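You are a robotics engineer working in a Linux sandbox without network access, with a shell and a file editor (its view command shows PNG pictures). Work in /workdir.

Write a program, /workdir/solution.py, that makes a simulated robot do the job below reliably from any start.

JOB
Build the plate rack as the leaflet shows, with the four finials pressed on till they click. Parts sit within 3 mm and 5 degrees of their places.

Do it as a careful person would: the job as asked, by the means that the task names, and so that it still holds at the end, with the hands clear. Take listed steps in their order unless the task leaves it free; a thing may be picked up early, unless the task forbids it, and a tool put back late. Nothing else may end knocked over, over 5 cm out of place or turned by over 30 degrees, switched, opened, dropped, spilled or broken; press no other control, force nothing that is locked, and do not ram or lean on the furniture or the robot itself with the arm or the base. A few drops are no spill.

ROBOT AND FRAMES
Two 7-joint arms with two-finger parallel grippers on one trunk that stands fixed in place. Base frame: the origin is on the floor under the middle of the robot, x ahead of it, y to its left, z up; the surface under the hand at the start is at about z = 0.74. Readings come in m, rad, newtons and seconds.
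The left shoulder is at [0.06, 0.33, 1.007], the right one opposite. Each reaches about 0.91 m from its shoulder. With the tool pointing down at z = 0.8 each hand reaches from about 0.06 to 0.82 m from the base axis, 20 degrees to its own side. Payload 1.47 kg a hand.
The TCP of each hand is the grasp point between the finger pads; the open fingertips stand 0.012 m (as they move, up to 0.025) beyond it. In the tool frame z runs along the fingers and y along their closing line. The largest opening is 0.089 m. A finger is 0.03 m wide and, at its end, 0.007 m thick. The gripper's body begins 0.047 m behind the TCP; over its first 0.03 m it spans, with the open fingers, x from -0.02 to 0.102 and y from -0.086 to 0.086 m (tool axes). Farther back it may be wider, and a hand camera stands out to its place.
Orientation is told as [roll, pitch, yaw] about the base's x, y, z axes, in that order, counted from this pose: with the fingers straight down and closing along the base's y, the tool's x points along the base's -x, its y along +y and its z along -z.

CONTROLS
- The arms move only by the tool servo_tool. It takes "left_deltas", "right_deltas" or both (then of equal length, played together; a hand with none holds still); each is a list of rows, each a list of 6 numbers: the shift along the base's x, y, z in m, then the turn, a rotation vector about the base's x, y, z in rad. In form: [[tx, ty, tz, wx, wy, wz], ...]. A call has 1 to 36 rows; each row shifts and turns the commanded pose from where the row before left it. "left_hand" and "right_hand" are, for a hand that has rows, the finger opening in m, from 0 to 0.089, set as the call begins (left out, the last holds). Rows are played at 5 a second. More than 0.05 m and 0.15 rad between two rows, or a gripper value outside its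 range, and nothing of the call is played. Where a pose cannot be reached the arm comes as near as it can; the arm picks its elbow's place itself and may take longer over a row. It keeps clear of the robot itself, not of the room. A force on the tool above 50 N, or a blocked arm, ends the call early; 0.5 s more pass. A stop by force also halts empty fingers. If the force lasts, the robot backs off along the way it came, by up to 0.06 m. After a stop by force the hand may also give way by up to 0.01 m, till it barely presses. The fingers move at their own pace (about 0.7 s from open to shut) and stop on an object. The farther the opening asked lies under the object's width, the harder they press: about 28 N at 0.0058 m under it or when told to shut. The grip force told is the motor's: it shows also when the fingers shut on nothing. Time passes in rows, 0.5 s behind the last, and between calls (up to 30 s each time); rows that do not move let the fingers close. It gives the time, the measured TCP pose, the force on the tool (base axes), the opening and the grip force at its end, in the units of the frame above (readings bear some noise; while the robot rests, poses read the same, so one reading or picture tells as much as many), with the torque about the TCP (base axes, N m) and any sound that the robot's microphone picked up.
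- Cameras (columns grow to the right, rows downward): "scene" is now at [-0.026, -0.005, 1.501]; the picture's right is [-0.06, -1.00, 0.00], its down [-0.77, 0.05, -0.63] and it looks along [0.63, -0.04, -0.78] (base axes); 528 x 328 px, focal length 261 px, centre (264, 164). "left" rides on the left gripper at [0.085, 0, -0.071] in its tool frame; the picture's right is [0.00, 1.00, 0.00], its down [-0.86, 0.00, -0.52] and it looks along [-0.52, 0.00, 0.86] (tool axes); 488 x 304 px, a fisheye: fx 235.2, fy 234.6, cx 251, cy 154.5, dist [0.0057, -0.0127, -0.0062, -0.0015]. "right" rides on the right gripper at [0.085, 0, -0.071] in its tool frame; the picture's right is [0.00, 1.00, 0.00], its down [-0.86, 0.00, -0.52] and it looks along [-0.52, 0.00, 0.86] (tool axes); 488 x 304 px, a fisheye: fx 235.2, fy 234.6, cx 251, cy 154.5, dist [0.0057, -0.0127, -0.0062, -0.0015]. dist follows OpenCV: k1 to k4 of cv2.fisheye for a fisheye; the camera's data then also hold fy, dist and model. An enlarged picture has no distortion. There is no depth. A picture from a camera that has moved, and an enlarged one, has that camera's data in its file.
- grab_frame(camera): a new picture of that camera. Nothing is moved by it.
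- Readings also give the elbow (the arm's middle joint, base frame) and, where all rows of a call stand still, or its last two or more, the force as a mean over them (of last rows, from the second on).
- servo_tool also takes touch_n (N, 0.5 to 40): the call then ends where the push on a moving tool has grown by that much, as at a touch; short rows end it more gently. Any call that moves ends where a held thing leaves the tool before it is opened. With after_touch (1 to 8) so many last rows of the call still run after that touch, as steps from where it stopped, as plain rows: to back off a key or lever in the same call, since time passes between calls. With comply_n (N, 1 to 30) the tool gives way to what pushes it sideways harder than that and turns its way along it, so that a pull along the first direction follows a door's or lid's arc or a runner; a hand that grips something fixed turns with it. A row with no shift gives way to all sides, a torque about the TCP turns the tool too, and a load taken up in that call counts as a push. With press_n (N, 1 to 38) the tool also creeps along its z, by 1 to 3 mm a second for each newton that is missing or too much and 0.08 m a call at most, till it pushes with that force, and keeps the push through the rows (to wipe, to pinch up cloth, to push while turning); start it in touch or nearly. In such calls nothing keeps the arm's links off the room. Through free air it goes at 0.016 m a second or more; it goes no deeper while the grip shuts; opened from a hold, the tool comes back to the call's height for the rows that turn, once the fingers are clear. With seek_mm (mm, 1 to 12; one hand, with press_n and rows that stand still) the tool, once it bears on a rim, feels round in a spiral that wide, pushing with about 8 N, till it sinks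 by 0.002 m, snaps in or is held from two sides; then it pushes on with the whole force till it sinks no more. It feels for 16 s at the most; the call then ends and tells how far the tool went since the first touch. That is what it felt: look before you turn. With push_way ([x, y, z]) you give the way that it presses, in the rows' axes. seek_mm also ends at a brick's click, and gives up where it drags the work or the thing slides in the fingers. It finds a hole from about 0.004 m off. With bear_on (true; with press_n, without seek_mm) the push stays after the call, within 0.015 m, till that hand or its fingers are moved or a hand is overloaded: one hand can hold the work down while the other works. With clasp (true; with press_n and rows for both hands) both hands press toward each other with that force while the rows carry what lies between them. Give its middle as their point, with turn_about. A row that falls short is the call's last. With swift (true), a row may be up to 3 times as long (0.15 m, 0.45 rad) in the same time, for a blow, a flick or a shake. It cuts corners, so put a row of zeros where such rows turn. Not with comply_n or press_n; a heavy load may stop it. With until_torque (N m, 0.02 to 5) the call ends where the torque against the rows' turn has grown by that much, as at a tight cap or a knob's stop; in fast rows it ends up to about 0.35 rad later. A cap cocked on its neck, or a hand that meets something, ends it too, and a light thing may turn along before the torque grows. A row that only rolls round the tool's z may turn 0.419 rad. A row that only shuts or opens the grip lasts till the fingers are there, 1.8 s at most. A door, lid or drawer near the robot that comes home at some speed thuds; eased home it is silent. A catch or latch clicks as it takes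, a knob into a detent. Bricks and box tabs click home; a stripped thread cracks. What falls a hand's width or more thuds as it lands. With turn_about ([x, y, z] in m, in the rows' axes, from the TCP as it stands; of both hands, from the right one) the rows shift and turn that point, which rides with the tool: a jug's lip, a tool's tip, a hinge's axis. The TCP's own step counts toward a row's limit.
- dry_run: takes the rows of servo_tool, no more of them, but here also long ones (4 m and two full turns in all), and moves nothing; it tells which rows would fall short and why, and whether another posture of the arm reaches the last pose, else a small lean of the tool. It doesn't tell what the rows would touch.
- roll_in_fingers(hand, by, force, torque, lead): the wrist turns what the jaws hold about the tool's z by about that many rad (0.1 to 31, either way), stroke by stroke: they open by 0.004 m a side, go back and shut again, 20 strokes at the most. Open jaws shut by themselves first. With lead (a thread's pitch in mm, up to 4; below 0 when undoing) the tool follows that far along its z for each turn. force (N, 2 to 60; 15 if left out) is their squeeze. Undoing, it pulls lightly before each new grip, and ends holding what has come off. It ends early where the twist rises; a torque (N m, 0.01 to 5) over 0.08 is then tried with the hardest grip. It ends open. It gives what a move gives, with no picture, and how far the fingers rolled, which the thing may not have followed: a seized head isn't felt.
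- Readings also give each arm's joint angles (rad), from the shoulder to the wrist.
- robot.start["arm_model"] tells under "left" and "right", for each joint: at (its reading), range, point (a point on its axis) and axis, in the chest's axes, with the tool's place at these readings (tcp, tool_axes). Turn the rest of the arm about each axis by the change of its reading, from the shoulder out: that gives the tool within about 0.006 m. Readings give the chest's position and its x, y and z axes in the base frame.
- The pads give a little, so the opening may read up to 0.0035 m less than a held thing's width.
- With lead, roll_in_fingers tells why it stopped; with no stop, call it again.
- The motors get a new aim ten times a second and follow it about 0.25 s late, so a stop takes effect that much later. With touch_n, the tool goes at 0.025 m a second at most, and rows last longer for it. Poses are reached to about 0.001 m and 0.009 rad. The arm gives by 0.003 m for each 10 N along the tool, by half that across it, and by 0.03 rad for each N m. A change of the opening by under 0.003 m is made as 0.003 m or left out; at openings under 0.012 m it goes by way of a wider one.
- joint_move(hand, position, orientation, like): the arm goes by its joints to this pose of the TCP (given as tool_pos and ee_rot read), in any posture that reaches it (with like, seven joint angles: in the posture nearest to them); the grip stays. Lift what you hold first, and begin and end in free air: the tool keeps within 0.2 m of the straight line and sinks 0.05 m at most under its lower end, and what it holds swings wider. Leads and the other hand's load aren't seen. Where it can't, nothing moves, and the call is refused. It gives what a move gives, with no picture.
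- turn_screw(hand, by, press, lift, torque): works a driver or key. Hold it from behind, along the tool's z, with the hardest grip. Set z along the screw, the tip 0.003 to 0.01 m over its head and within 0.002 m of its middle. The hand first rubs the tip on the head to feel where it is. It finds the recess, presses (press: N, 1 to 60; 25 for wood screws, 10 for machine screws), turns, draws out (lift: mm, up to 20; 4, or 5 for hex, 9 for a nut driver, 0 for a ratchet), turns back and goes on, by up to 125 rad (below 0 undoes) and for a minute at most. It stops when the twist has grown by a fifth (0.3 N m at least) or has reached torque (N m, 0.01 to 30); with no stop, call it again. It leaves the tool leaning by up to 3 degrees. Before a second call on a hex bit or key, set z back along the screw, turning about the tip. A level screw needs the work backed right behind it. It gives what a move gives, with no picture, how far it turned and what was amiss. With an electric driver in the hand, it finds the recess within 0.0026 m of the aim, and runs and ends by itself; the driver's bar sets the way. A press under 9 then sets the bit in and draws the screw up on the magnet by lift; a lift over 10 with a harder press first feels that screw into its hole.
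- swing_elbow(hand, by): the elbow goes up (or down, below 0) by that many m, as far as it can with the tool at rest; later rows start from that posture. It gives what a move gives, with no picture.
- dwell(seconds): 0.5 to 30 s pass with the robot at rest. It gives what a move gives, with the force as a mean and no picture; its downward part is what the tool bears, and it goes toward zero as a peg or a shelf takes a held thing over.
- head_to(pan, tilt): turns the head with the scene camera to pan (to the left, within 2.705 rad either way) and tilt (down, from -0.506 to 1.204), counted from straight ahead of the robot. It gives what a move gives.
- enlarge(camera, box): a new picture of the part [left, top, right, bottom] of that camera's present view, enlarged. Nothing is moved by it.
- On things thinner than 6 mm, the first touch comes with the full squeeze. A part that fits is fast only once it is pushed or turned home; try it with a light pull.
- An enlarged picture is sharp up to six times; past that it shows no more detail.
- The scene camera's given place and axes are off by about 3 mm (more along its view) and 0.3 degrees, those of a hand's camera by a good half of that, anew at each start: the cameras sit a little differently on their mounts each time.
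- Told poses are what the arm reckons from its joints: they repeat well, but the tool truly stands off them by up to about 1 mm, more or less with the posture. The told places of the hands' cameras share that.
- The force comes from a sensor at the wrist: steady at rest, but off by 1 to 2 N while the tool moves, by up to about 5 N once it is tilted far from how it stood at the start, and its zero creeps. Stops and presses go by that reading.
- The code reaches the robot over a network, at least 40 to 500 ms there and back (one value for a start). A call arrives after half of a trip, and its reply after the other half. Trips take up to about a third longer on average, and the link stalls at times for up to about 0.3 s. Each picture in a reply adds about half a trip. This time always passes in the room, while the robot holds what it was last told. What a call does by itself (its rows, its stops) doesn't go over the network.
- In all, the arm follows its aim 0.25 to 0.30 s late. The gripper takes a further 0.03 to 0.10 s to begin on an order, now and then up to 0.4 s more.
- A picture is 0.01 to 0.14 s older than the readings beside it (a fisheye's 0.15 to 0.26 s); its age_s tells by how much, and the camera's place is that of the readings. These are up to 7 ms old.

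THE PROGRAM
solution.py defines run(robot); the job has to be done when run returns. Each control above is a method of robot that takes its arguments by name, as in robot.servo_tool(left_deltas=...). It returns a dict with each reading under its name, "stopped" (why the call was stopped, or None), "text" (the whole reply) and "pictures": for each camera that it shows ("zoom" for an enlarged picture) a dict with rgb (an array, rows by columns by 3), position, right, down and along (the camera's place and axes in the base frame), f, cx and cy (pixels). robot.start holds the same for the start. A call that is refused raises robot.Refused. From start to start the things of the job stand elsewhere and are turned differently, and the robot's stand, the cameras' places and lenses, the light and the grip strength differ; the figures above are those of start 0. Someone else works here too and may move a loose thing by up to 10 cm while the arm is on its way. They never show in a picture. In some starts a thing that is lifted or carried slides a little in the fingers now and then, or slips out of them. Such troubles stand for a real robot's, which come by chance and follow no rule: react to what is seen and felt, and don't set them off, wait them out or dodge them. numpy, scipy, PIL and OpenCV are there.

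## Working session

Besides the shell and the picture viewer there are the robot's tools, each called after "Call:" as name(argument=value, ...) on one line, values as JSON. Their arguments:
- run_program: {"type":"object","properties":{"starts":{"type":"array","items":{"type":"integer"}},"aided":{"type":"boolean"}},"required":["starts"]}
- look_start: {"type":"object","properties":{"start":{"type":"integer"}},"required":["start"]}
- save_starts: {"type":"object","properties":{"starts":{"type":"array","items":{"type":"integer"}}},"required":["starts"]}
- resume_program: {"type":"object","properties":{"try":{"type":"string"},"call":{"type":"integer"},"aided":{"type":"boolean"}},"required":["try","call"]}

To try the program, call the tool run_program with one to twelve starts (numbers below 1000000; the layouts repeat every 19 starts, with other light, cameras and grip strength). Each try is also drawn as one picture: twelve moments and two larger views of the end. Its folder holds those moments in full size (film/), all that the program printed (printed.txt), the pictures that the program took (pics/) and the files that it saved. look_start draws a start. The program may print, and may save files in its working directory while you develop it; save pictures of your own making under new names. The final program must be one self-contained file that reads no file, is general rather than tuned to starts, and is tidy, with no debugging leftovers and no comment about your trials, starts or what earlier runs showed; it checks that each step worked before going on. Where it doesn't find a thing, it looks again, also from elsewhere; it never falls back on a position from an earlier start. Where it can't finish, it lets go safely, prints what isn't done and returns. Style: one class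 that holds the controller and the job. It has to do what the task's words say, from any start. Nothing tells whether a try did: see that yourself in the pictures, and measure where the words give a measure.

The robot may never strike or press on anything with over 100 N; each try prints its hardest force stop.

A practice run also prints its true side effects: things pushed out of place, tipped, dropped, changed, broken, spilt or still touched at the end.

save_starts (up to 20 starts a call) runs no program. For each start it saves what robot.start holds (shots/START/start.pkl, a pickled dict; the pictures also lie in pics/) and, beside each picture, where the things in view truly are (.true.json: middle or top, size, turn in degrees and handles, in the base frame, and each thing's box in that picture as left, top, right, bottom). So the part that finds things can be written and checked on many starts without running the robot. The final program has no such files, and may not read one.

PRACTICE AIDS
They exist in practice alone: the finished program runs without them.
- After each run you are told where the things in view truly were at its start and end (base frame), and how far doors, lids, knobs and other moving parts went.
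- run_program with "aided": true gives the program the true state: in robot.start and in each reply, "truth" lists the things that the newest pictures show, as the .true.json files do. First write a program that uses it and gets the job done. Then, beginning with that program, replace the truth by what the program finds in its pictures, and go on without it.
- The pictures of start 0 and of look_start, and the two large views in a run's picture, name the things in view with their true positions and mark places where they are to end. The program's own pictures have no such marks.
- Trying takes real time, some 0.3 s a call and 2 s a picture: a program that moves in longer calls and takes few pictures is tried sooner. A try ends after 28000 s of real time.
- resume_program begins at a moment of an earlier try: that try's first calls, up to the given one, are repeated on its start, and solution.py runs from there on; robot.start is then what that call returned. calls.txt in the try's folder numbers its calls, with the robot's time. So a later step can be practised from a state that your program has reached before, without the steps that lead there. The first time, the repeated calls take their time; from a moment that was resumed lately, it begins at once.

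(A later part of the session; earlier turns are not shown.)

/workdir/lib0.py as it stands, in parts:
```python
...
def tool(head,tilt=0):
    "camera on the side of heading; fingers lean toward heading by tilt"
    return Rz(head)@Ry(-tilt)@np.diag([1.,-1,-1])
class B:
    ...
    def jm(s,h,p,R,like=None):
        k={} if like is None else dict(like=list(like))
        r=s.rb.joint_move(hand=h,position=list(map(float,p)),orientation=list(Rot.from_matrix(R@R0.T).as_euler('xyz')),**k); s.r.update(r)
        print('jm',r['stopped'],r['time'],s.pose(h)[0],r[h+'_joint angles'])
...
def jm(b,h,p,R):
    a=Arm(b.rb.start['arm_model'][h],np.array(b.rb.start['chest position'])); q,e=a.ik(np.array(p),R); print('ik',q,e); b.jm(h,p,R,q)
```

View /workdir/m.png

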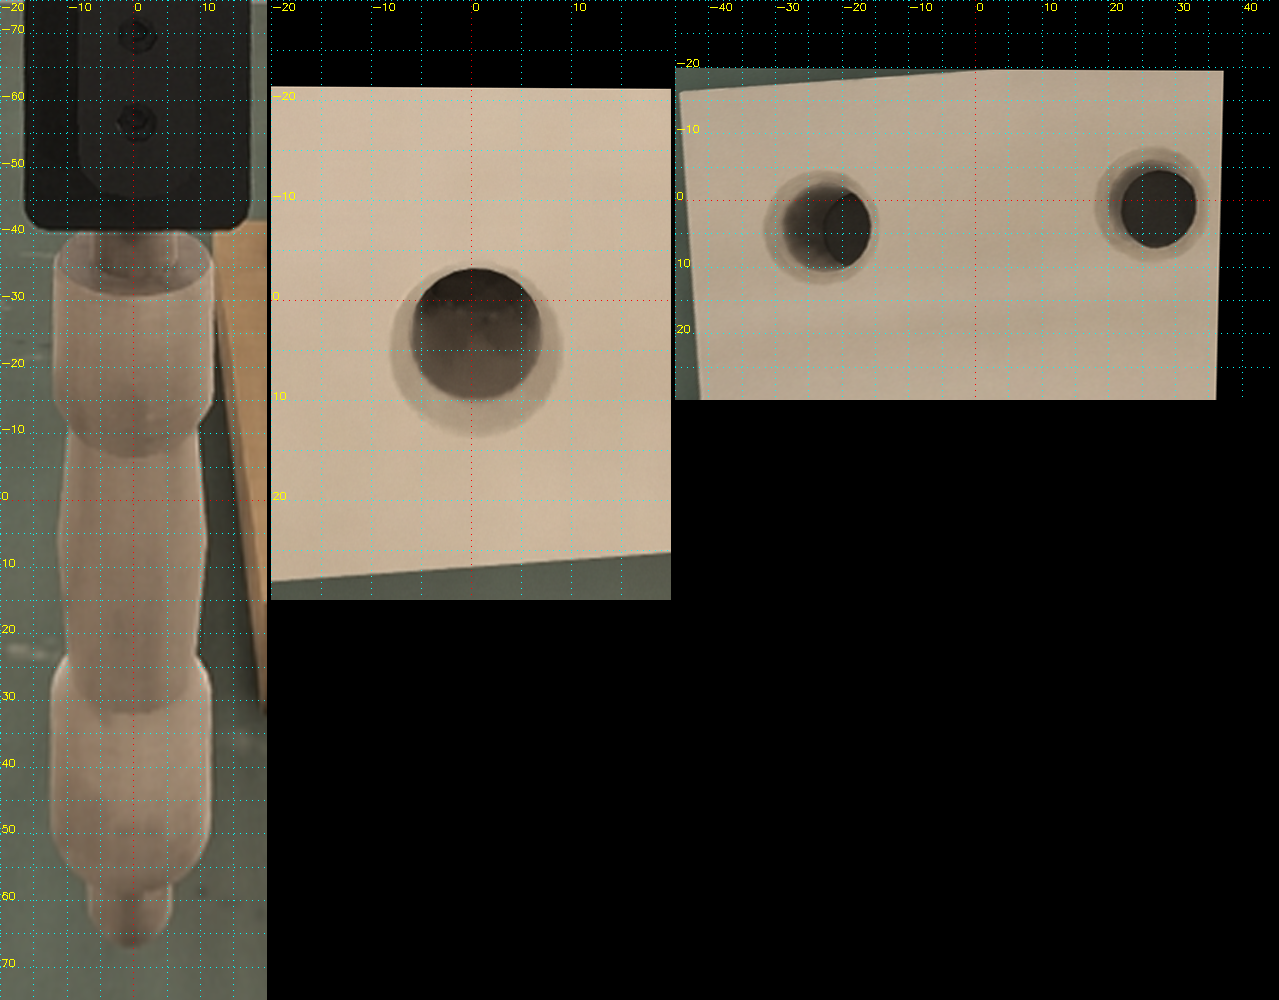

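View /workdir/m2.png

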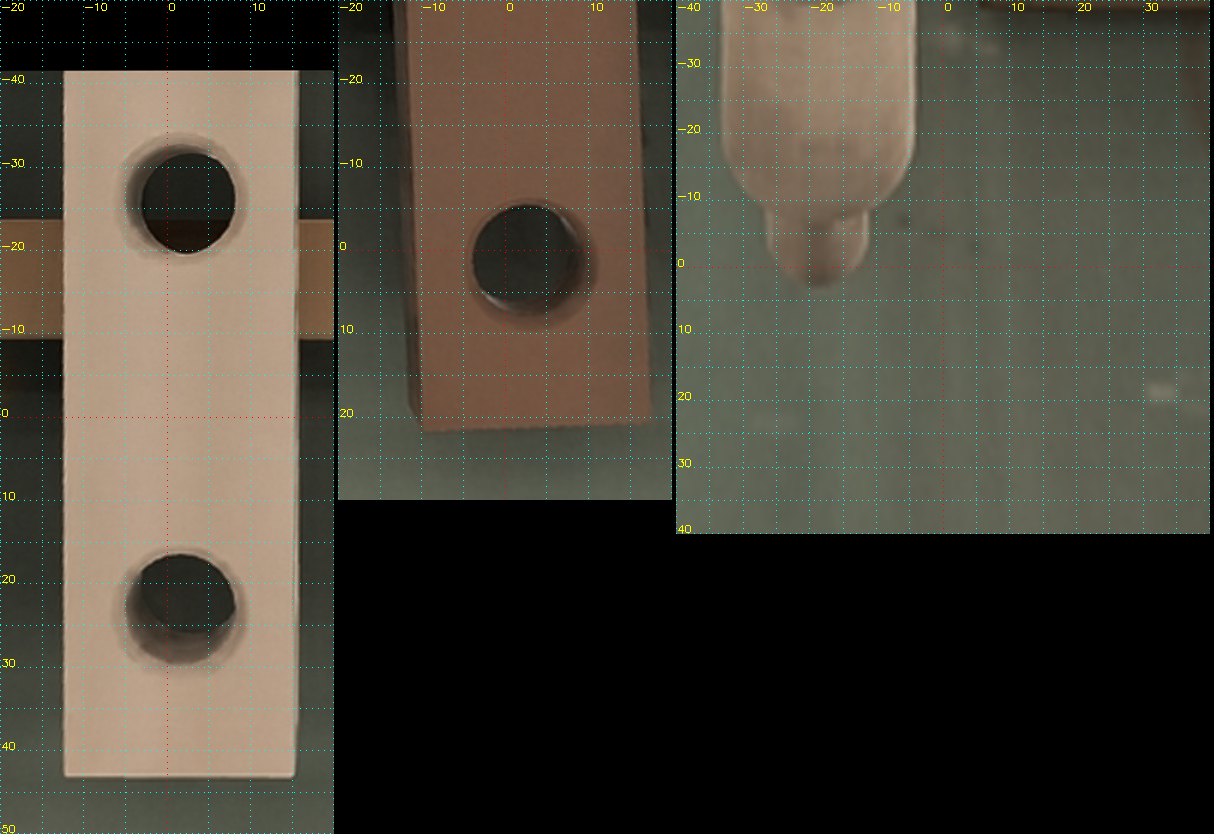

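```bash
cd /workdir; cat > e3.py <<'E'
def run(robot):
    b=B(robot)
    jm(b,'right',[0.25,-0.55,1.05],tool(-0.5))
    jm(b,'left',[0.25,0.58,1.05],tool(0.5))
    r=robot.head_to(pan=0.05,tilt=0.87)
    d=robot.grab_frame(camera='scene')['pictures']['scene']
    A=np.array([d['right'],d['down'],d['along']])
    for x in (0.42,0.76):
        for y in (0.42,0.04,-0.34):
            v=A@(np.array([x,y,0.76])-d['position']); u=d['cx']+d['f']*v[0]/v[2]; w=d['cy']+d['f']*v[1]/v[2]
            hw=d['f']*0.30; hh=hw*328/528
            robot.enlarge(camera='scene',box=[int(max(0,u-hw)),int(max(0,w-hh)),int(min(528,u+hw)),int(min(328,w+hh))])
E
cat lib0.py e3.py > solution.py
```

```text
(no output)
```

Call:
run_program(starts=[0,1,2,3,4,5,6,7,8,9])

```text
start 0: the program ran to its end; ended at 12 s after 10 calls; force stops 0; side effects: none; picture: runs/006_start0/film.png
truly, at the start (base frame, m): plate rack base middle [0.694, 0.003, 0.751], turned -89.0 degrees; corner post middle [0.703, 0.369, 0.818], turned -90.0 degrees; corner post middle [0.703, 0.323, 0.818], turned -90.0 degrees; corner post middle [0.703, 0.277, 0.818], turned -90.0 degrees; corner post middle [0.703, 0.231, 0.818], turned -90.0 degrees; dowel middle [0.655, 0.369, 0.804], turned -90.0 degrees; dowel middle [0.655, 0.323, 0.804], turned -90.0 degrees; dowel middle [0.655, 0.277, 0.804], turned -90.0 degrees; dowel middle [0.655, 0.231, 0.804], turned -90.0 degrees; dowel middle [0.607, 0.369, 0.804], turned -90.0 degrees; dowel middle [0.607, 0.323, 0.804], turned -90.0 degrees; dowel middle [0.607, 0.277, 0.804], turned -90.0 degrees; dowel middle [0.607, 0.231, 0.804], turned -90.0 degrees; drilled top rail middle [0.715, -0.223, 0.76], turned 0.0 degrees; walnut cap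 strip middle [0.717, -0.327, 0.756], turned 1.0 degrees; drilled top rail middle [0.715, -0.281, 0.76], turned 0.0 degrees
truly, at the end (base frame, m): plate rack base middle [0.694, 0.003, 0.751], turned -89.0 degrees; corner post middle [0.703, 0.369, 0.818], turned -90.0 degrees; corner post middle [0.703, 0.323, 0.818], turned -90.0 degrees; corner post middle [0.703, 0.277, 0.818], turned -90.0 degrees; corner post middle [0.703, 0.231, 0.818], turned -90.0 degrees; dowel middle [0.655, 0.369, 0.804], turned -90.0 degrees; dowel middle [0.655, 0.323, 0.804], turned -90.0 degrees; dowel middle [0.655, 0.277, 0.804], turned -90.0 degrees; dowel middle [0.655, 0.231, 0.804], turned -90.0 degrees; dowel middle [0.607, 0.369, 0.804], turned -90.0 degrees; dowel middle [0.607, 0.323, 0.804], turned -90.0 degrees; dowel middle [0.607, 0.277, 0.804], turned -90.0 degrees; dowel middle [0.607, 0.231, 0.804], turned -90.0 degrees; drilled top rail middle [0.715, -0.223, 0.76], turned 0.0 degrees; walnut cap strip middle [0.717, -0.327, 0.756], turned 1.0 degrees; drilled top rail middle [0.715, -0.281, 0.76], turned 0.0 degrees
ik [-0.8584 -0.6502  0.      2.3732 -0.0001  1.4188 -0.3583] 7.786584054035183e-11
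jm None 3.4 [ 0.2499 -0.5501  1.0497] [-0.834, -0.649, -0.019, 2.372, -0.01, 1.419, -0.349]
ik [-0.9205 -0.5664  0.      2.319   0.0001  1.3889 -0.4204] 4.920612081021222e-12
jm None 7.5 [0.2498 0.5801 1.0504] [-0.89, -0.571, -0.024, 2.321, -0.012, 1.386, -0.407]

start 1: the program ran to its end; ended at 10 s after 10 calls; force stops 0; side effects: none; picture: runs/006_start1/film.png
truly, at the start (base frame, m): plate rack base middle [0.724, 0.144, 0.751], turned 93.0 degrees; corner post middle [0.703, 0.519, 0.818], turned -90.0 degrees; corner post middle [0.703, 0.473, 0.818], turned -90.0 degrees; corner post middle [0.703, 0.427, 0.818], turned -90.0 degrees; corner post middle [0.703, 0.381, 0.818], turned -90.0 degrees; dowel middle [0.655, 0.519, 0.804], turned -90.0 degrees; dowel middle [0.655, 0.473, 0.804], turned -90.0 degrees; dowel middle [0.655, 0.427, 0.804], turned -90.0 degrees; dowel middle [0.655, 0.381, 0.804], turned -90.0 degrees; dowel middle [0.607, 0.519, 0.804], turned -90.0 degrees; dowel middle [0.607, 0.473, 0.804], turned -90.0 degrees; dowel middle [0.607, 0.427, 0.804], turned -90.0 degrees; dowel middle [0.607, 0.381, 0.804], turned -90.0 degrees; drilled top rail middle [0.737, -0.091, 0.76], turned -170.0 degrees; walnut cap strip middle [0.751, -0.187, 0.756], turned 4.0 degrees; drilled top rail middle [0.646, -0.311, 0.748], turned 174.0 degrees
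truly, at the end (base frame, m): plate rack base middle [0.724, 0.144, 0.751], turned 93.0 degrees; corner post middle [0.703, 0.519, 0.818], turned -90.0 degrees; corner post middle [0.703, 0.473, 0.818], turned -90.0 degrees; corner post middle [0.703, 0.427, 0.818], turned -90.0 degrees; corner post middle [0.703, 0.381, 0.818], turned -90.0 degrees; dowel middle [0.655, 0.519, 0.804], turned -90.0 degrees; dowel middle [0.655, 0.473, 0.804], turned -90.0 degrees; dowel middle [0.655, 0.427, 0.804], turned -90.0 degrees; dowel middle [0.655, 0.381, 0.804], turned -90.0 degrees; dowel middle [0.607, 0.519, 0.804], turned -90.0 degrees; dowel middle [0.607, 0.473, 0.804], turned -90.0 degrees; dowel middle [0.607, 0.427, 0.804], turned -90.0 degrees; dowel middle [0.607, 0.381, 0.804], turned -90.0 degrees; drilled top rail middle [0.737, -0.091, 0.76], turned -170.0 degrees; walnut cap strip middle [0.751, -0.187, 0.756], turned 4.0 degrees; drilled top rail middle [0.646, -0.311, 0.748], turned 174.0 degrees
ik [-0.8577 -0.6507  0.      2.3732 -0.0001  1.4192 -0.3577] 1.0819249951414394e-10
jm None 3.3 [ 0.2497 -0.5499  1.0499] [-0.831, -0.653, -0.021, 2.375, -0.01, 1.417, -0.347]
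ik [-0.9209 -0.5658  0.      2.3184  0.0001  1.3891 -0.4207] 1.3439641289339846e-11
jm None 7.8 [0.2501 0.5796 1.0501] [-0.883, -0.567, -0.028, 2.32, -0.017, 1.389, -0.403]

start 2: the program ran to its end; ended at 10 s after 10 calls; force stops 0; side effects: none; picture: runs/006_start2/film.png
truly, at the start (base frame, m): plate rack base middle [0.664, -0.046, 0.751], turned 83.0 degrees; corner post middle [0.603, 0.319, 0.818], turned -90.0 degrees; corner post middle [0.603, 0.273, 0.818], turned -90.0 degrees; corner post middle [0.603, 0.227, 0.818], turned -90.0 degrees; corner post middle [0.603, 0.181, 0.818], turned -90.0 degrees; dowel middle [0.555, 0.319, 0.804], turned -90.0 degrees; dowel middle [0.555, 0.273, 0.804], turned -90.0 degrees; dowel middle [0.555, 0.227, 0.804], turned -90.0 degrees; dowel middle [0.555, 0.181, 0.804], turned -90.0 degrees; dowel middle [0.507, 0.319, 0.804], turned -90.0 degrees; dowel middle [0.507, 0.273, 0.804], turned -90.0 degrees; dowel middle [0.507, 0.227, 0.804], turned -90.0 degrees; dowel middle [0.507, 0.181, 0.804], turned -90.0 degrees; drilled top rail middle [0.417, -0.236, 0.748], turned 81.0 degrees; walnut cap strip middle [0.615, -0.389, 0.756], turned 0.0 degrees; drilled top rail middle [0.615, -0.331, 0.76], turned 0.0 degrees
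truly, at the end (base frame, m): plate rack base middle [0.664, -0.046, 0.751], turned 83.0 degrees; corner post middle [0.603, 0.319, 0.818], turned -90.0 degrees; corner post middle [0.603, 0.273, 0.818], turned -90.0 degrees; corner post middle [0.603, 0.227, 0.818], turned -90.0 degrees; corner post middle [0.603, 0.181, 0.818], turned -90.0 degrees; dowel middle [0.555, 0.319, 0.804], turned -90.0 degrees; dowel middle [0.555, 0.273, 0.804], turned -90.0 degrees; dowel middle [0.555, 0.227, 0.804], turned -90.0 degrees; dowel middle [0.555, 0.181, 0.804], turned -90.0 degrees; dowel middle [0.507, 0.319, 0.804], turned -90.0 degrees; dowel middle [0.507, 0.273, 0.804], turned -90.0 degrees; dowel middle [0.507, 0.227, 0.804], turned -90.0 degrees; dowel middle [0.507, 0.181, 0.804], turned -90.0 degrees; drilled top rail middle [0.417, -0.236, 0.748], turned 81.0 degrees; walnut cap strip middle [0.615, -0.389, 0.756], turned 0.0 degrees; drilled top rail middle [0.615, -0.331, 0.76], turned 0.0 degrees
ik [-0.859  -0.651  -0.      2.3731 -0.      1.4195 -0.359 ] 2.9819717779108157e-11
jm None 3.4 [ 0.2499 -0.5502  1.0498] [-0.836, -0.651, -0.019, 2.374, -0.007, 1.417, -0.351]
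ik [-0.9214 -0.5663  0.      2.3185  0.      1.3894 -0.4214] 2.0722561660600967e-11
jm None 7.3 [0.2499 0.5802 1.0498] [-0.885, -0.565, -0.03, 2.318, -0.012, 1.389, -0.405]

start 3: the program ran to its end; ended at 12 s after 10 calls; force stops 0; side effects: none; picture: runs/006_start3/film.png
truly, at the start (base frame, m): plate rack base middle [0.591, -0.078, 0.751], turned 90.0 degrees; corner post middle [0.603, 0.319, 0.818], turned -90.0 degrees; corner post middle [0.603, 0.273, 0.818], turned -90.0 degrees; corner post middle [0.603, 0.227, 0.818], turned -90.0 degrees; corner post middle [0.603, 0.181, 0.818], turned -90.0 degrees; dowel middle [0.555, 0.319, 0.804], turned -90.0 degrees; dowel middle [0.555, 0.273, 0.804], turned -90.0 degrees; dowel middle [0.555, 0.227, 0.804], turned -90.0 degrees; dowel middle [0.555, 0.181, 0.804], turned -90.0 degrees; dowel middle [0.507, 0.319, 0.804], turned -90.0 degrees; dowel middle [0.507, 0.273, 0.804], turned -90.0 degrees; dowel middle [0.507, 0.227, 0.804], turned -90.0 degrees; dowel middle [0.507, 0.181, 0.804], turned -90.0 degrees; drilled top rail middle [0.615, -0.273, 0.76], turned 0.0 degrees; walnut cap strip middle [0.576, -0.395, 0.756], turned 2.0 degrees; drilled top rail middle [0.615, -0.331, 0.76], turned 0.0 degrees
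truly, at the end (base frame, m): plate rack base middle [0.591, -0.078, 0.751], turned 90.0 degrees; corner post middle [0.603, 0.319, 0.818], turned -90.0 degrees; corner post middle [0.603, 0.273, 0.818], turned -90.0 degrees; corner post middle [0.603, 0.227, 0.818], turned -90.0 degrees; corner post middle [0.603, 0.181, 0.818], turned -90.0 degrees; dowel middle [0.555, 0.319, 0.804], turned -90.0 degrees; dowel middle [0.555, 0.273, 0.804], turned -90.0 degrees; dowel middle [0.555, 0.227, 0.804], turned -90.0 degrees; dowel middle [0.555, 0.181, 0.804], turned -90.0 degrees; dowel middle [0.507, 0.319, 0.804], turned -90.0 degrees; dowel middle [0.507, 0.273, 0.804], turned -90.0 degrees; dowel middle [0.507, 0.227, 0.804], turned -90.0 degrees; dowel middle [0.507, 0.181, 0.804], turned -90.0 degrees; drilled top rail middle [0.615, -0.273, 0.76], turned 0.0 degrees; walnut cap strip middle [0.576, -0.395, 0.756], turned 2.0 degrees; drilled top rail middle [0.615, -0.331, 0.76], turned 0.0 degrees
ik [-0.8579 -0.6503  0.      2.3731 -0.      1.4187 -0.3578] 9.129635320080474e-11
jm None 3.7 [ 0.2496 -0.55    1.0501] [-0.84, -0.646, -0.016, 2.368, -0.009, 1.424, -0.353]
ik [-0.9215 -0.5658 -0.      2.3187 -0.      1.3886 -0.4215] 4.6790068197888015e-11
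jm None 7.4 [0.2492 0.5798 1.0501] [-0.895, -0.567, -0.021, 2.32, -0.009, 1.391, -0.408]

start 4: the program ran to its end; ended at 11 s after 10 calls; force stops 0; side effects: none; picture: runs/006_start4/film.png
truly, at the start (base frame, m): plate rack base middle [0.689, 0.109, 0.751], turned 88.0 degrees; corner post middle [0.703, 0.469, 0.818], turned -90.0 degrees; corner post middle [0.703, 0.423, 0.818], turned -90.0 degrees; corner post middle [0.703, 0.377, 0.818], turned -90.0 degrees; corner post middle [0.703, 0.331, 0.818], turned -90.0 degrees; dowel middle [0.655, 0.469, 0.804], turned -90.0 degrees; dowel middle [0.655, 0.423, 0.804], turned -90.0 degrees; dowel middle [0.655, 0.377, 0.804], turned -90.0 degrees; dowel middle [0.655, 0.331, 0.804], turned -90.0 degrees; dowel middle [0.607, 0.469, 0.804], turned -90.0 degrees; dowel middle [0.607, 0.423, 0.804], turned -90.0 degrees; dowel middle [0.607, 0.377, 0.804], turned -90.0 degrees; dowel middle [0.607, 0.331, 0.804], turned -90.0 degrees; drilled top rail middle [0.715, -0.123, 0.76], turned 0.0 degrees; walnut cap strip middle [0.815, -0.203, 0.755], turned 11.0 degrees; drilled top rail middle [0.674, -0.074, 0.748], turned 1.0 degrees
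truly, at the end (base frame, m): plate rack base middle [0.689, 0.109, 0.751], turned 88.0 degrees; corner post middle [0.703, 0.469, 0.818], turned -90.0 degrees; corner post middle [0.703, 0.423, 0.818], turned -90.0 degrees; corner post middle [0.703, 0.377, 0.818], turned -90.0 degrees; corner post middle [0.703, 0.331, 0.818], turned -90.0 degrees; dowel middle [0.655, 0.469, 0.804], turned -90.0 degrees; dowel middle [0.655, 0.423, 0.804], turned -90.0 degrees; dowel middle [0.655, 0.377, 0.804], turned -90.0 degrees; dowel middle [0.655, 0.331, 0.804], turned -90.0 degrees; dowel middle [0.607, 0.469, 0.804], turned -90.0 degrees; dowel middle [0.607, 0.423, 0.804], turned -90.0 degrees; dowel middle [0.607, 0.377, 0.804], turned -90.0 degrees; dowel middle [0.607, 0.331, 0.804], turned -90.0 degrees; drilled top rail middle [0.715, -0.123, 0.76], turned 0.0 degrees; walnut cap strip middle [0.815, -0.203, 0.755], turned 11.0 degrees; drilled top rail middle [0.674, -0.074, 0.748], turned 1.0 degrees
ik [-0.8587 -0.6512  0.      2.3733  0.      1.4194 -0.3587] 2.9355540505572243e-12
jm None 3.4 [ 0.2497 -0.5503  1.0504] [-0.831, -0.649, -0.024, 2.372, -0.01, 1.421, -0.344]
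ik [-0.9213 -0.5661  0.      2.3186 -0.0001  1.3891 -0.4214] 5.0642955471435633e-11
jm None 7.7 [0.2498 0.58   1.0504] [-0.897, -0.567, -0.021, 2.318, -0.007, 1.391, -0.41]

start 5: the program ran to its end; ended at 11 s after 10 calls; force stops 0; side effects: none; picture: runs/006_start5/film.png
truly, at the start (base frame, m): plate rack base middle [0.69, 0.111, 0.751], turned -78.0 degrees; corner post middle [0.653, 0.469, 0.818], turned -90.0 degrees; corner post middle [0.653, 0.423, 0.818], turned -90.0 degrees; corner post middle [0.653, 0.377, 0.818], turned -90.0 degrees; corner post middle [0.653, 0.331, 0.818], turned -90.0 degrees; dowel middle [0.605, 0.469, 0.804], turned -90.0 degrees; dowel middle [0.605, 0.423, 0.804], turned -90.0 degrees; dowel middle [0.605, 0.377, 0.804], turned -90.0 degrees; dowel middle [0.605, 0.331, 0.804], turned -90.0 degrees; dowel middle [0.557, 0.469, 0.804], turned -90.0 degrees; dowel middle [0.557, 0.423, 0.804], turned -90.0 degrees; dowel middle [0.557, 0.377, 0.804], turned -90.0 degrees; dowel middle [0.557, 0.331, 0.804], turned -90.0 degrees; drilled top rail middle [0.665, -0.123, 0.76], turned 0.0 degrees; walnut cap strip middle [0.663, -0.234, 0.756], turned 1.0 degrees; drilled top rail middle [0.665, -0.181, 0.76], turned 0.0 degrees
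truly, at the end (base frame, m): plate rack base middle [0.69, 0.111, 0.751], turned -78.0 degrees; corner post middle [0.653, 0.469, 0.818], turned -90.0 degrees; corner post middle [0.653, 0.423, 0.818], turned -90.0 degrees; corner post middle [0.653, 0.377, 0.818], turned -90.0 degrees; corner post middle [0.653, 0.331, 0.818], turned -90.0 degrees; dowel middle [0.605, 0.469, 0.804], turned -90.0 degrees; dowel middle [0.605, 0.423, 0.804], turned -90.0 degrees; dowel middle [0.605, 0.377, 0.804], turned -90.0 degrees; dowel middle [0.605, 0.331, 0.804], turned -90.0 degrees; dowel middle [0.557, 0.469, 0.804], turned -90.0 degrees; dowel middle [0.557, 0.423, 0.804], turned -90.0 degrees; dowel middle [0.557, 0.377, 0.804], turned -90.0 degrees; dowel middle [0.557, 0.331, 0.804], turned -90.0 degrees; drilled top rail middle [0.665, -0.123, 0.76], turned 0.0 degrees; walnut cap strip middle [0.663, -0.234, 0.756], turned 1.0 degrees; drilled top rail middle [0.665, -0.181, 0.76], turned 0.0 degrees
ik [-0.8586 -0.6501  0.      2.3734  0.      1.4183 -0.3586] 3.883887011401567e-11
jm None 3.4 [ 0.2492 -0.5505  1.0496] [-0.836, -0.649, -0.021, 2.372, -0.009, 1.419, -0.351]
ik [-0.9204 -0.5665  0.      2.3194  0.0001  1.3888 -0.4204] 6.246958928633566e-11
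jm None 7.4 [0.2502 0.5801 1.0502] [-0.885, -0.567, -0.028, 2.32, -0.014, 1.388, -0.405]

start 6: the program ran to its end; ended at 9 s after 10 calls; force stops 0; side effects: none; picture: runs/006_start6/film.png
truly, at the start (base frame, m): plate rack base middle [0.705, 0.132, 0.751], turned -92.0 degrees; corner post middle [0.603, 0.469, 0.818], turned -90.0 degrees; corner post middle [0.603, 0.423, 0.818], turned -90.0 degrees; corner post middle [0.603, 0.377, 0.818], turned -90.0 degrees; corner post middle [0.603, 0.331, 0.818], turned -90.0 degrees; dowel middle [0.555, 0.469, 0.804], turned -90.0 degrees; dowel middle [0.555, 0.423, 0.804], turned -90.0 degrees; dowel middle [0.555, 0.377, 0.804], turned -90.0 degrees; dowel middle [0.555, 0.331, 0.804], turned -90.0 degrees; dowel middle [0.507, 0.469, 0.804], turned -90.0 degrees; dowel middle [0.507, 0.423, 0.804], turned -90.0 degrees; dowel middle [0.507, 0.377, 0.804], turned -90.0 degrees; dowel middle [0.507, 0.331, 0.804], turned -90.0 degrees; drilled top rail middle [0.552, -0.143, 0.76], turned 173.0 degrees; walnut cap strip middle [0.615, -0.239, 0.756], turned 0.0 degrees; drilled top rail middle [0.588, -0.375, 0.748], turned -15.0 degrees
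truly, at the end (base frame, m): plate rack base middle [0.705, 0.132, 0.751], turned -92.0 degrees; corner post middle [0.603, 0.469, 0.818], turned -90.0 degrees; corner post middle [0.603, 0.423, 0.818], turned -90.0 degrees; corner post middle [0.603, 0.377, 0.818], turned -90.0 degrees; corner post middle [0.603, 0.331, 0.818], turned -90.0 degrees; dowel middle [0.555, 0.469, 0.804], turned -90.0 degrees; dowel middle [0.555, 0.423, 0.804], turned -90.0 degrees; dowel middle [0.555, 0.377, 0.804], turned -90.0 degrees; dowel middle [0.555, 0.331, 0.804], turned -90.0 degrees; dowel middle [0.507, 0.469, 0.804], turned -90.0 degrees; dowel middle [0.507, 0.423, 0.804], turned -90.0 degrees; dowel middle [0.507, 0.377, 0.804], turned -90.0 degrees; dowel middle [0.507, 0.331, 0.804], turned -90.0 degrees; drilled top rail middle [0.552, -0.143, 0.76], turned 173.0 degrees; walnut cap strip middle [0.615, -0.239, 0.756], turned 0.0 degrees; drilled top rail middle [0.588, -0.375, 0.748], turned -15.0 degrees
ik [-0.8581 -0.6503  0.      2.3723 -0.0001  1.4196 -0.3582] 2.1750469173878885e-11
jm None 3.3 [ 0.2498 -0.55    1.0502] [-0.836, -0.649, -0.017, 2.372, -0.009, 1.421, -0.347]
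ik [-0.9211 -0.566   0.      2.318   0.0001  1.3895 -0.4209] 1.2179457674030387e-11
jm None 6.7 [0.2496 0.5803 1.0498] [-0.895, -0.567, -0.021, 2.32, -0.01, 1.388, -0.41]

start 7: the program ran to its end; ended at 9 s after 10 calls; force stops 0; side effects: none; picture: runs/006_start7/film.png
truly, at the start (base frame, m): plate rack base middle [0.6, 0.065, 0.751], turned 94.0 degrees; corner post middle [0.603, 0.469, 0.818], turned -90.0 degrees; corner post middle [0.603, 0.423, 0.818], turned -90.0 degrees; corner post middle [0.603, 0.377, 0.818], turned -90.0 degrees; corner post middle [0.603, 0.331, 0.818], turned -90.0 degrees; dowel middle [0.555, 0.469, 0.804], turned -90.0 degrees; dowel middle [0.555, 0.423, 0.804], turned -90.0 degrees; dowel middle [0.555, 0.377, 0.804], turned -90.0 degrees; dowel middle [0.555, 0.331, 0.804], turned -90.0 degrees; dowel middle [0.507, 0.469, 0.804], turned -90.0 degrees; dowel middle [0.507, 0.423, 0.804], turned -90.0 degrees; dowel middle [0.507, 0.377, 0.804], turned -90.0 degrees; dowel middle [0.507, 0.331, 0.804], turned -90.0 degrees; drilled top rail middle [0.615, -0.123, 0.76], turned 0.0 degrees; walnut cap strip middle [0.612, -0.242, 0.756], turned 2.0 degrees; drilled top rail middle [0.615, -0.181, 0.76], turned 0.0 degrees
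truly, at the end (base frame, m): plate rack base middle [0.6, 0.065, 0.751], turned 94.0 degrees; corner post middle [0.603, 0.469, 0.818], turned -90.0 degrees; corner post middle [0.603, 0.423, 0.818], turned -90.0 degrees; corner post middle [0.603, 0.377, 0.818], turned -90.0 degrees; corner post middle [0.603, 0.331, 0.818], turned -90.0 degrees; dowel middle [0.555, 0.469, 0.804], turned -90.0 degrees; dowel middle [0.555, 0.423, 0.804], turned -90.0 degrees; dowel middle [0.555, 0.377, 0.804], turned -90.0 degrees; dowel middle [0.555, 0.331, 0.804], turned -90.0 degrees; dowel middle [0.507, 0.469, 0.804], turned -90.0 degrees; dowel middle [0.507, 0.423, 0.804], turned -90.0 degrees; dowel middle [0.507, 0.377, 0.804], turned -90.0 degrees; dowel middle [0.507, 0.331, 0.804], turned -90.0 degrees; drilled top rail middle [0.615, -0.123, 0.76], turned 0.0 degrees; walnut cap strip middle [0.612, -0.242, 0.756], turned 2.0 degrees; drilled top rail middle [0.615, -0.181, 0.76], turned 0.0 degrees
ik [-0.8586 -0.6501 -0.      2.3727 -0.      1.4191 -0.3586] 4.080825513063599e-11
jm None 3.4 [ 0.2493 -0.5501  1.0502] [-0.833, -0.651, -0.023, 2.372, -0.01, 1.421, -0.346]
ik [-0.9208 -0.5663  0.      2.3189  0.      1.3891 -0.4208] 2.0095423323347e-12
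jm None 6.7 [0.2501 0.5802 1.0497] [-0.894, -0.564, -0.023, 2.318, -0.009, 1.391, -0.408]

start 8: the program ran to its end; ended at 11 s after 10 calls; force stops 0; side effects: none; picture: runs/006_start8/film.png
truly, at the start (base frame, m): plate rack base middle [0.634, 0.025, 0.751], turned -96.0 degrees; corner post middle [0.603, 0.369, 0.818], turned -90.0 degrees; corner post middle [0.603, 0.323, 0.818], turned -90.0 degrees; corner post middle [0.603, 0.277, 0.818], turned -90.0 degrees; corner post middle [0.603, 0.231, 0.818], turned -90.0 degrees; dowel middle [0.555, 0.369, 0.804], turned -90.0 degrees; dowel middle [0.555, 0.323, 0.804], turned -90.0 degrees; dowel middle [0.555, 0.277, 0.804], turned -90.0 degrees; dowel middle [0.555, 0.231, 0.804], turned -90.0 degrees; dowel middle [0.507, 0.369, 0.804], turned -90.0 degrees; dowel middle [0.507, 0.323, 0.804], turned -90.0 degrees; dowel middle [0.507, 0.277, 0.804], turned -90.0 degrees; dowel middle [0.507, 0.231, 0.804], turned -90.0 degrees; drilled top rail middle [0.584, -0.216, 0.76], turned -6.0 degrees; walnut cap strip middle [0.612, -0.335, 0.756], turned 3.0 degrees; drilled top rail middle [0.615, -0.281, 0.76], turned 0.0 degrees
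truly, at the end (base frame, m): plate rack base middle [0.634, 0.025, 0.751], turned -96.0 degrees; corner post middle [0.603, 0.369, 0.818], turned -90.0 degrees; corner post middle [0.603, 0.323, 0.818], turned -90.0 degrees; corner post middle [0.603, 0.277, 0.818], turned -90.0 degrees; corner post middle [0.603, 0.231, 0.818], turned -90.0 degrees; dowel middle [0.555, 0.369, 0.804], turned -90.0 degrees; dowel middle [0.555, 0.323, 0.804], turned -90.0 degrees; dowel middle [0.555, 0.277, 0.804], turned -90.0 degrees; dowel middle [0.555, 0.231, 0.804], turned -90.0 degrees; dowel middle [0.507, 0.369, 0.804], turned -90.0 degrees; dowel middle [0.507, 0.323, 0.804], turned -90.0 degrees; dowel middle [0.507, 0.277, 0.804], turned -90.0 degrees; dowel middle [0.507, 0.231, 0.804], turned -90.0 degrees; drilled top rail middle [0.584, -0.216, 0.76], turned -6.0 degrees; walnut cap strip middle [0.612, -0.335, 0.756], turned 3.0 degrees; drilled top rail middle [0.615, -0.281, 0.76], turned 0.0 degrees
ik [-0.8593 -0.651  -0.      2.3733 -0.0001  1.4192 -0.3594] 4.649282951441241e-11
jm None 3.5 [ 0.2496 -0.5504  1.0503] [-0.836, -0.648, -0.017, 2.37, -0.01, 1.422, -0.347]
ik [-0.9215 -0.5668 -0.      2.3193  0.      1.389  -0.4216] 7.624382267854378e-12
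jm None 7.0 [0.2492 0.5803 1.0501] [-0.892, -0.565, -0.024, 2.318, -0.012, 1.391, -0.412]

start 9: the program ran to its end; ended at 11 s after 10 calls; force stops 0; side effects: none; picture: runs/006_start9/film.png
truly, at the start (base frame, m): plate rack base middle [0.751, 0.117, 0.751], turned -88.0 degrees; corner post middle [0.753, 0.469, 0.818], turned -90.0 degrees; corner post middle [0.753, 0.423, 0.818], turned -90.0 degrees; corner post middle [0.753, 0.377, 0.818], turned -90.0 degrees; corner post middle [0.753, 0.331, 0.818], turned -90.0 degrees; dowel middle [0.705, 0.469, 0.804], turned -90.0 degrees; dowel middle [0.705, 0.423, 0.804], turned -90.0 degrees; dowel middle [0.705, 0.377, 0.804], turned -90.0 degrees; dowel middle [0.705, 0.331, 0.804], turned -90.0 degrees; dowel middle [0.657, 0.469, 0.804], turned -90.0 degrees; dowel middle [0.657, 0.423, 0.804], turned -90.0 degrees; dowel middle [0.657, 0.377, 0.804], turned -90.0 degrees; dowel middle [0.657, 0.331, 0.804], turned -90.0 degrees; drilled top rail middle [0.781, -0.107, 0.76], turned 167.0 degrees; walnut cap strip middle [0.768, -0.247, 0.756], turned -1.0 degrees; drilled top rail middle [0.765, -0.181, 0.76], turned 0.0 degrees
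truly, at the end (base frame, m): plate rack base middle [0.751, 0.117, 0.751], turned -88.0 degrees; corner post middle [0.753, 0.469, 0.818], turned -90.0 degrees; corner post middle [0.753, 0.423, 0.818], turned -90.0 degrees; corner post middle [0.753, 0.377, 0.818], turned -90.0 degrees; corner post middle [0.753, 0.331, 0.818], turned -90.0 degrees; dowel middle [0.705, 0.469, 0.804], turned -90.0 degrees; dowel middle [0.705, 0.423, 0.804], turned -90.0 degrees; dowel middle [0.705, 0.377, 0.804], turned -90.0 degrees; dowel middle [0.705, 0.331, 0.804], turned -90.0 degrees; dowel middle [0.657, 0.469, 0.804], turned -90.0 degrees; dowel middle [0.657, 0.423, 0.804], turned -90.0 degrees; dowel middle [0.657, 0.377, 0.804], turned -90.0 degrees; dowel middle [0.657, 0.331, 0.804], turned -90.0 degrees; drilled top rail middle [0.781, -0.107, 0.76], turned 167.0 degrees; walnut cap strip middle [0.768, -0.247, 0.756], turned -1.0 degrees; drilled top rail middle [0.765, -0.181, 0.76], turned 0.0 degrees
ik [-0.8585 -0.65    0.      2.3727  0.      1.4188 -0.3585] 2.925881217933787e-11
jm None 3.4 [ 0.2497 -0.5496  1.0495] [-0.86, -0.653, 0.0, 2.375, 0.002, 1.417, -0.356]
ik [-0.9205 -0.5664  0.      2.3191 -0.0001  1.3888 -0.4204] 3.323533579684634e-11
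jm None 7.3 [0.2496 0.5802 1.0495] [-0.89, -0.567, -0.024, 2.32, -0.014, 1.388, -0.412]
```

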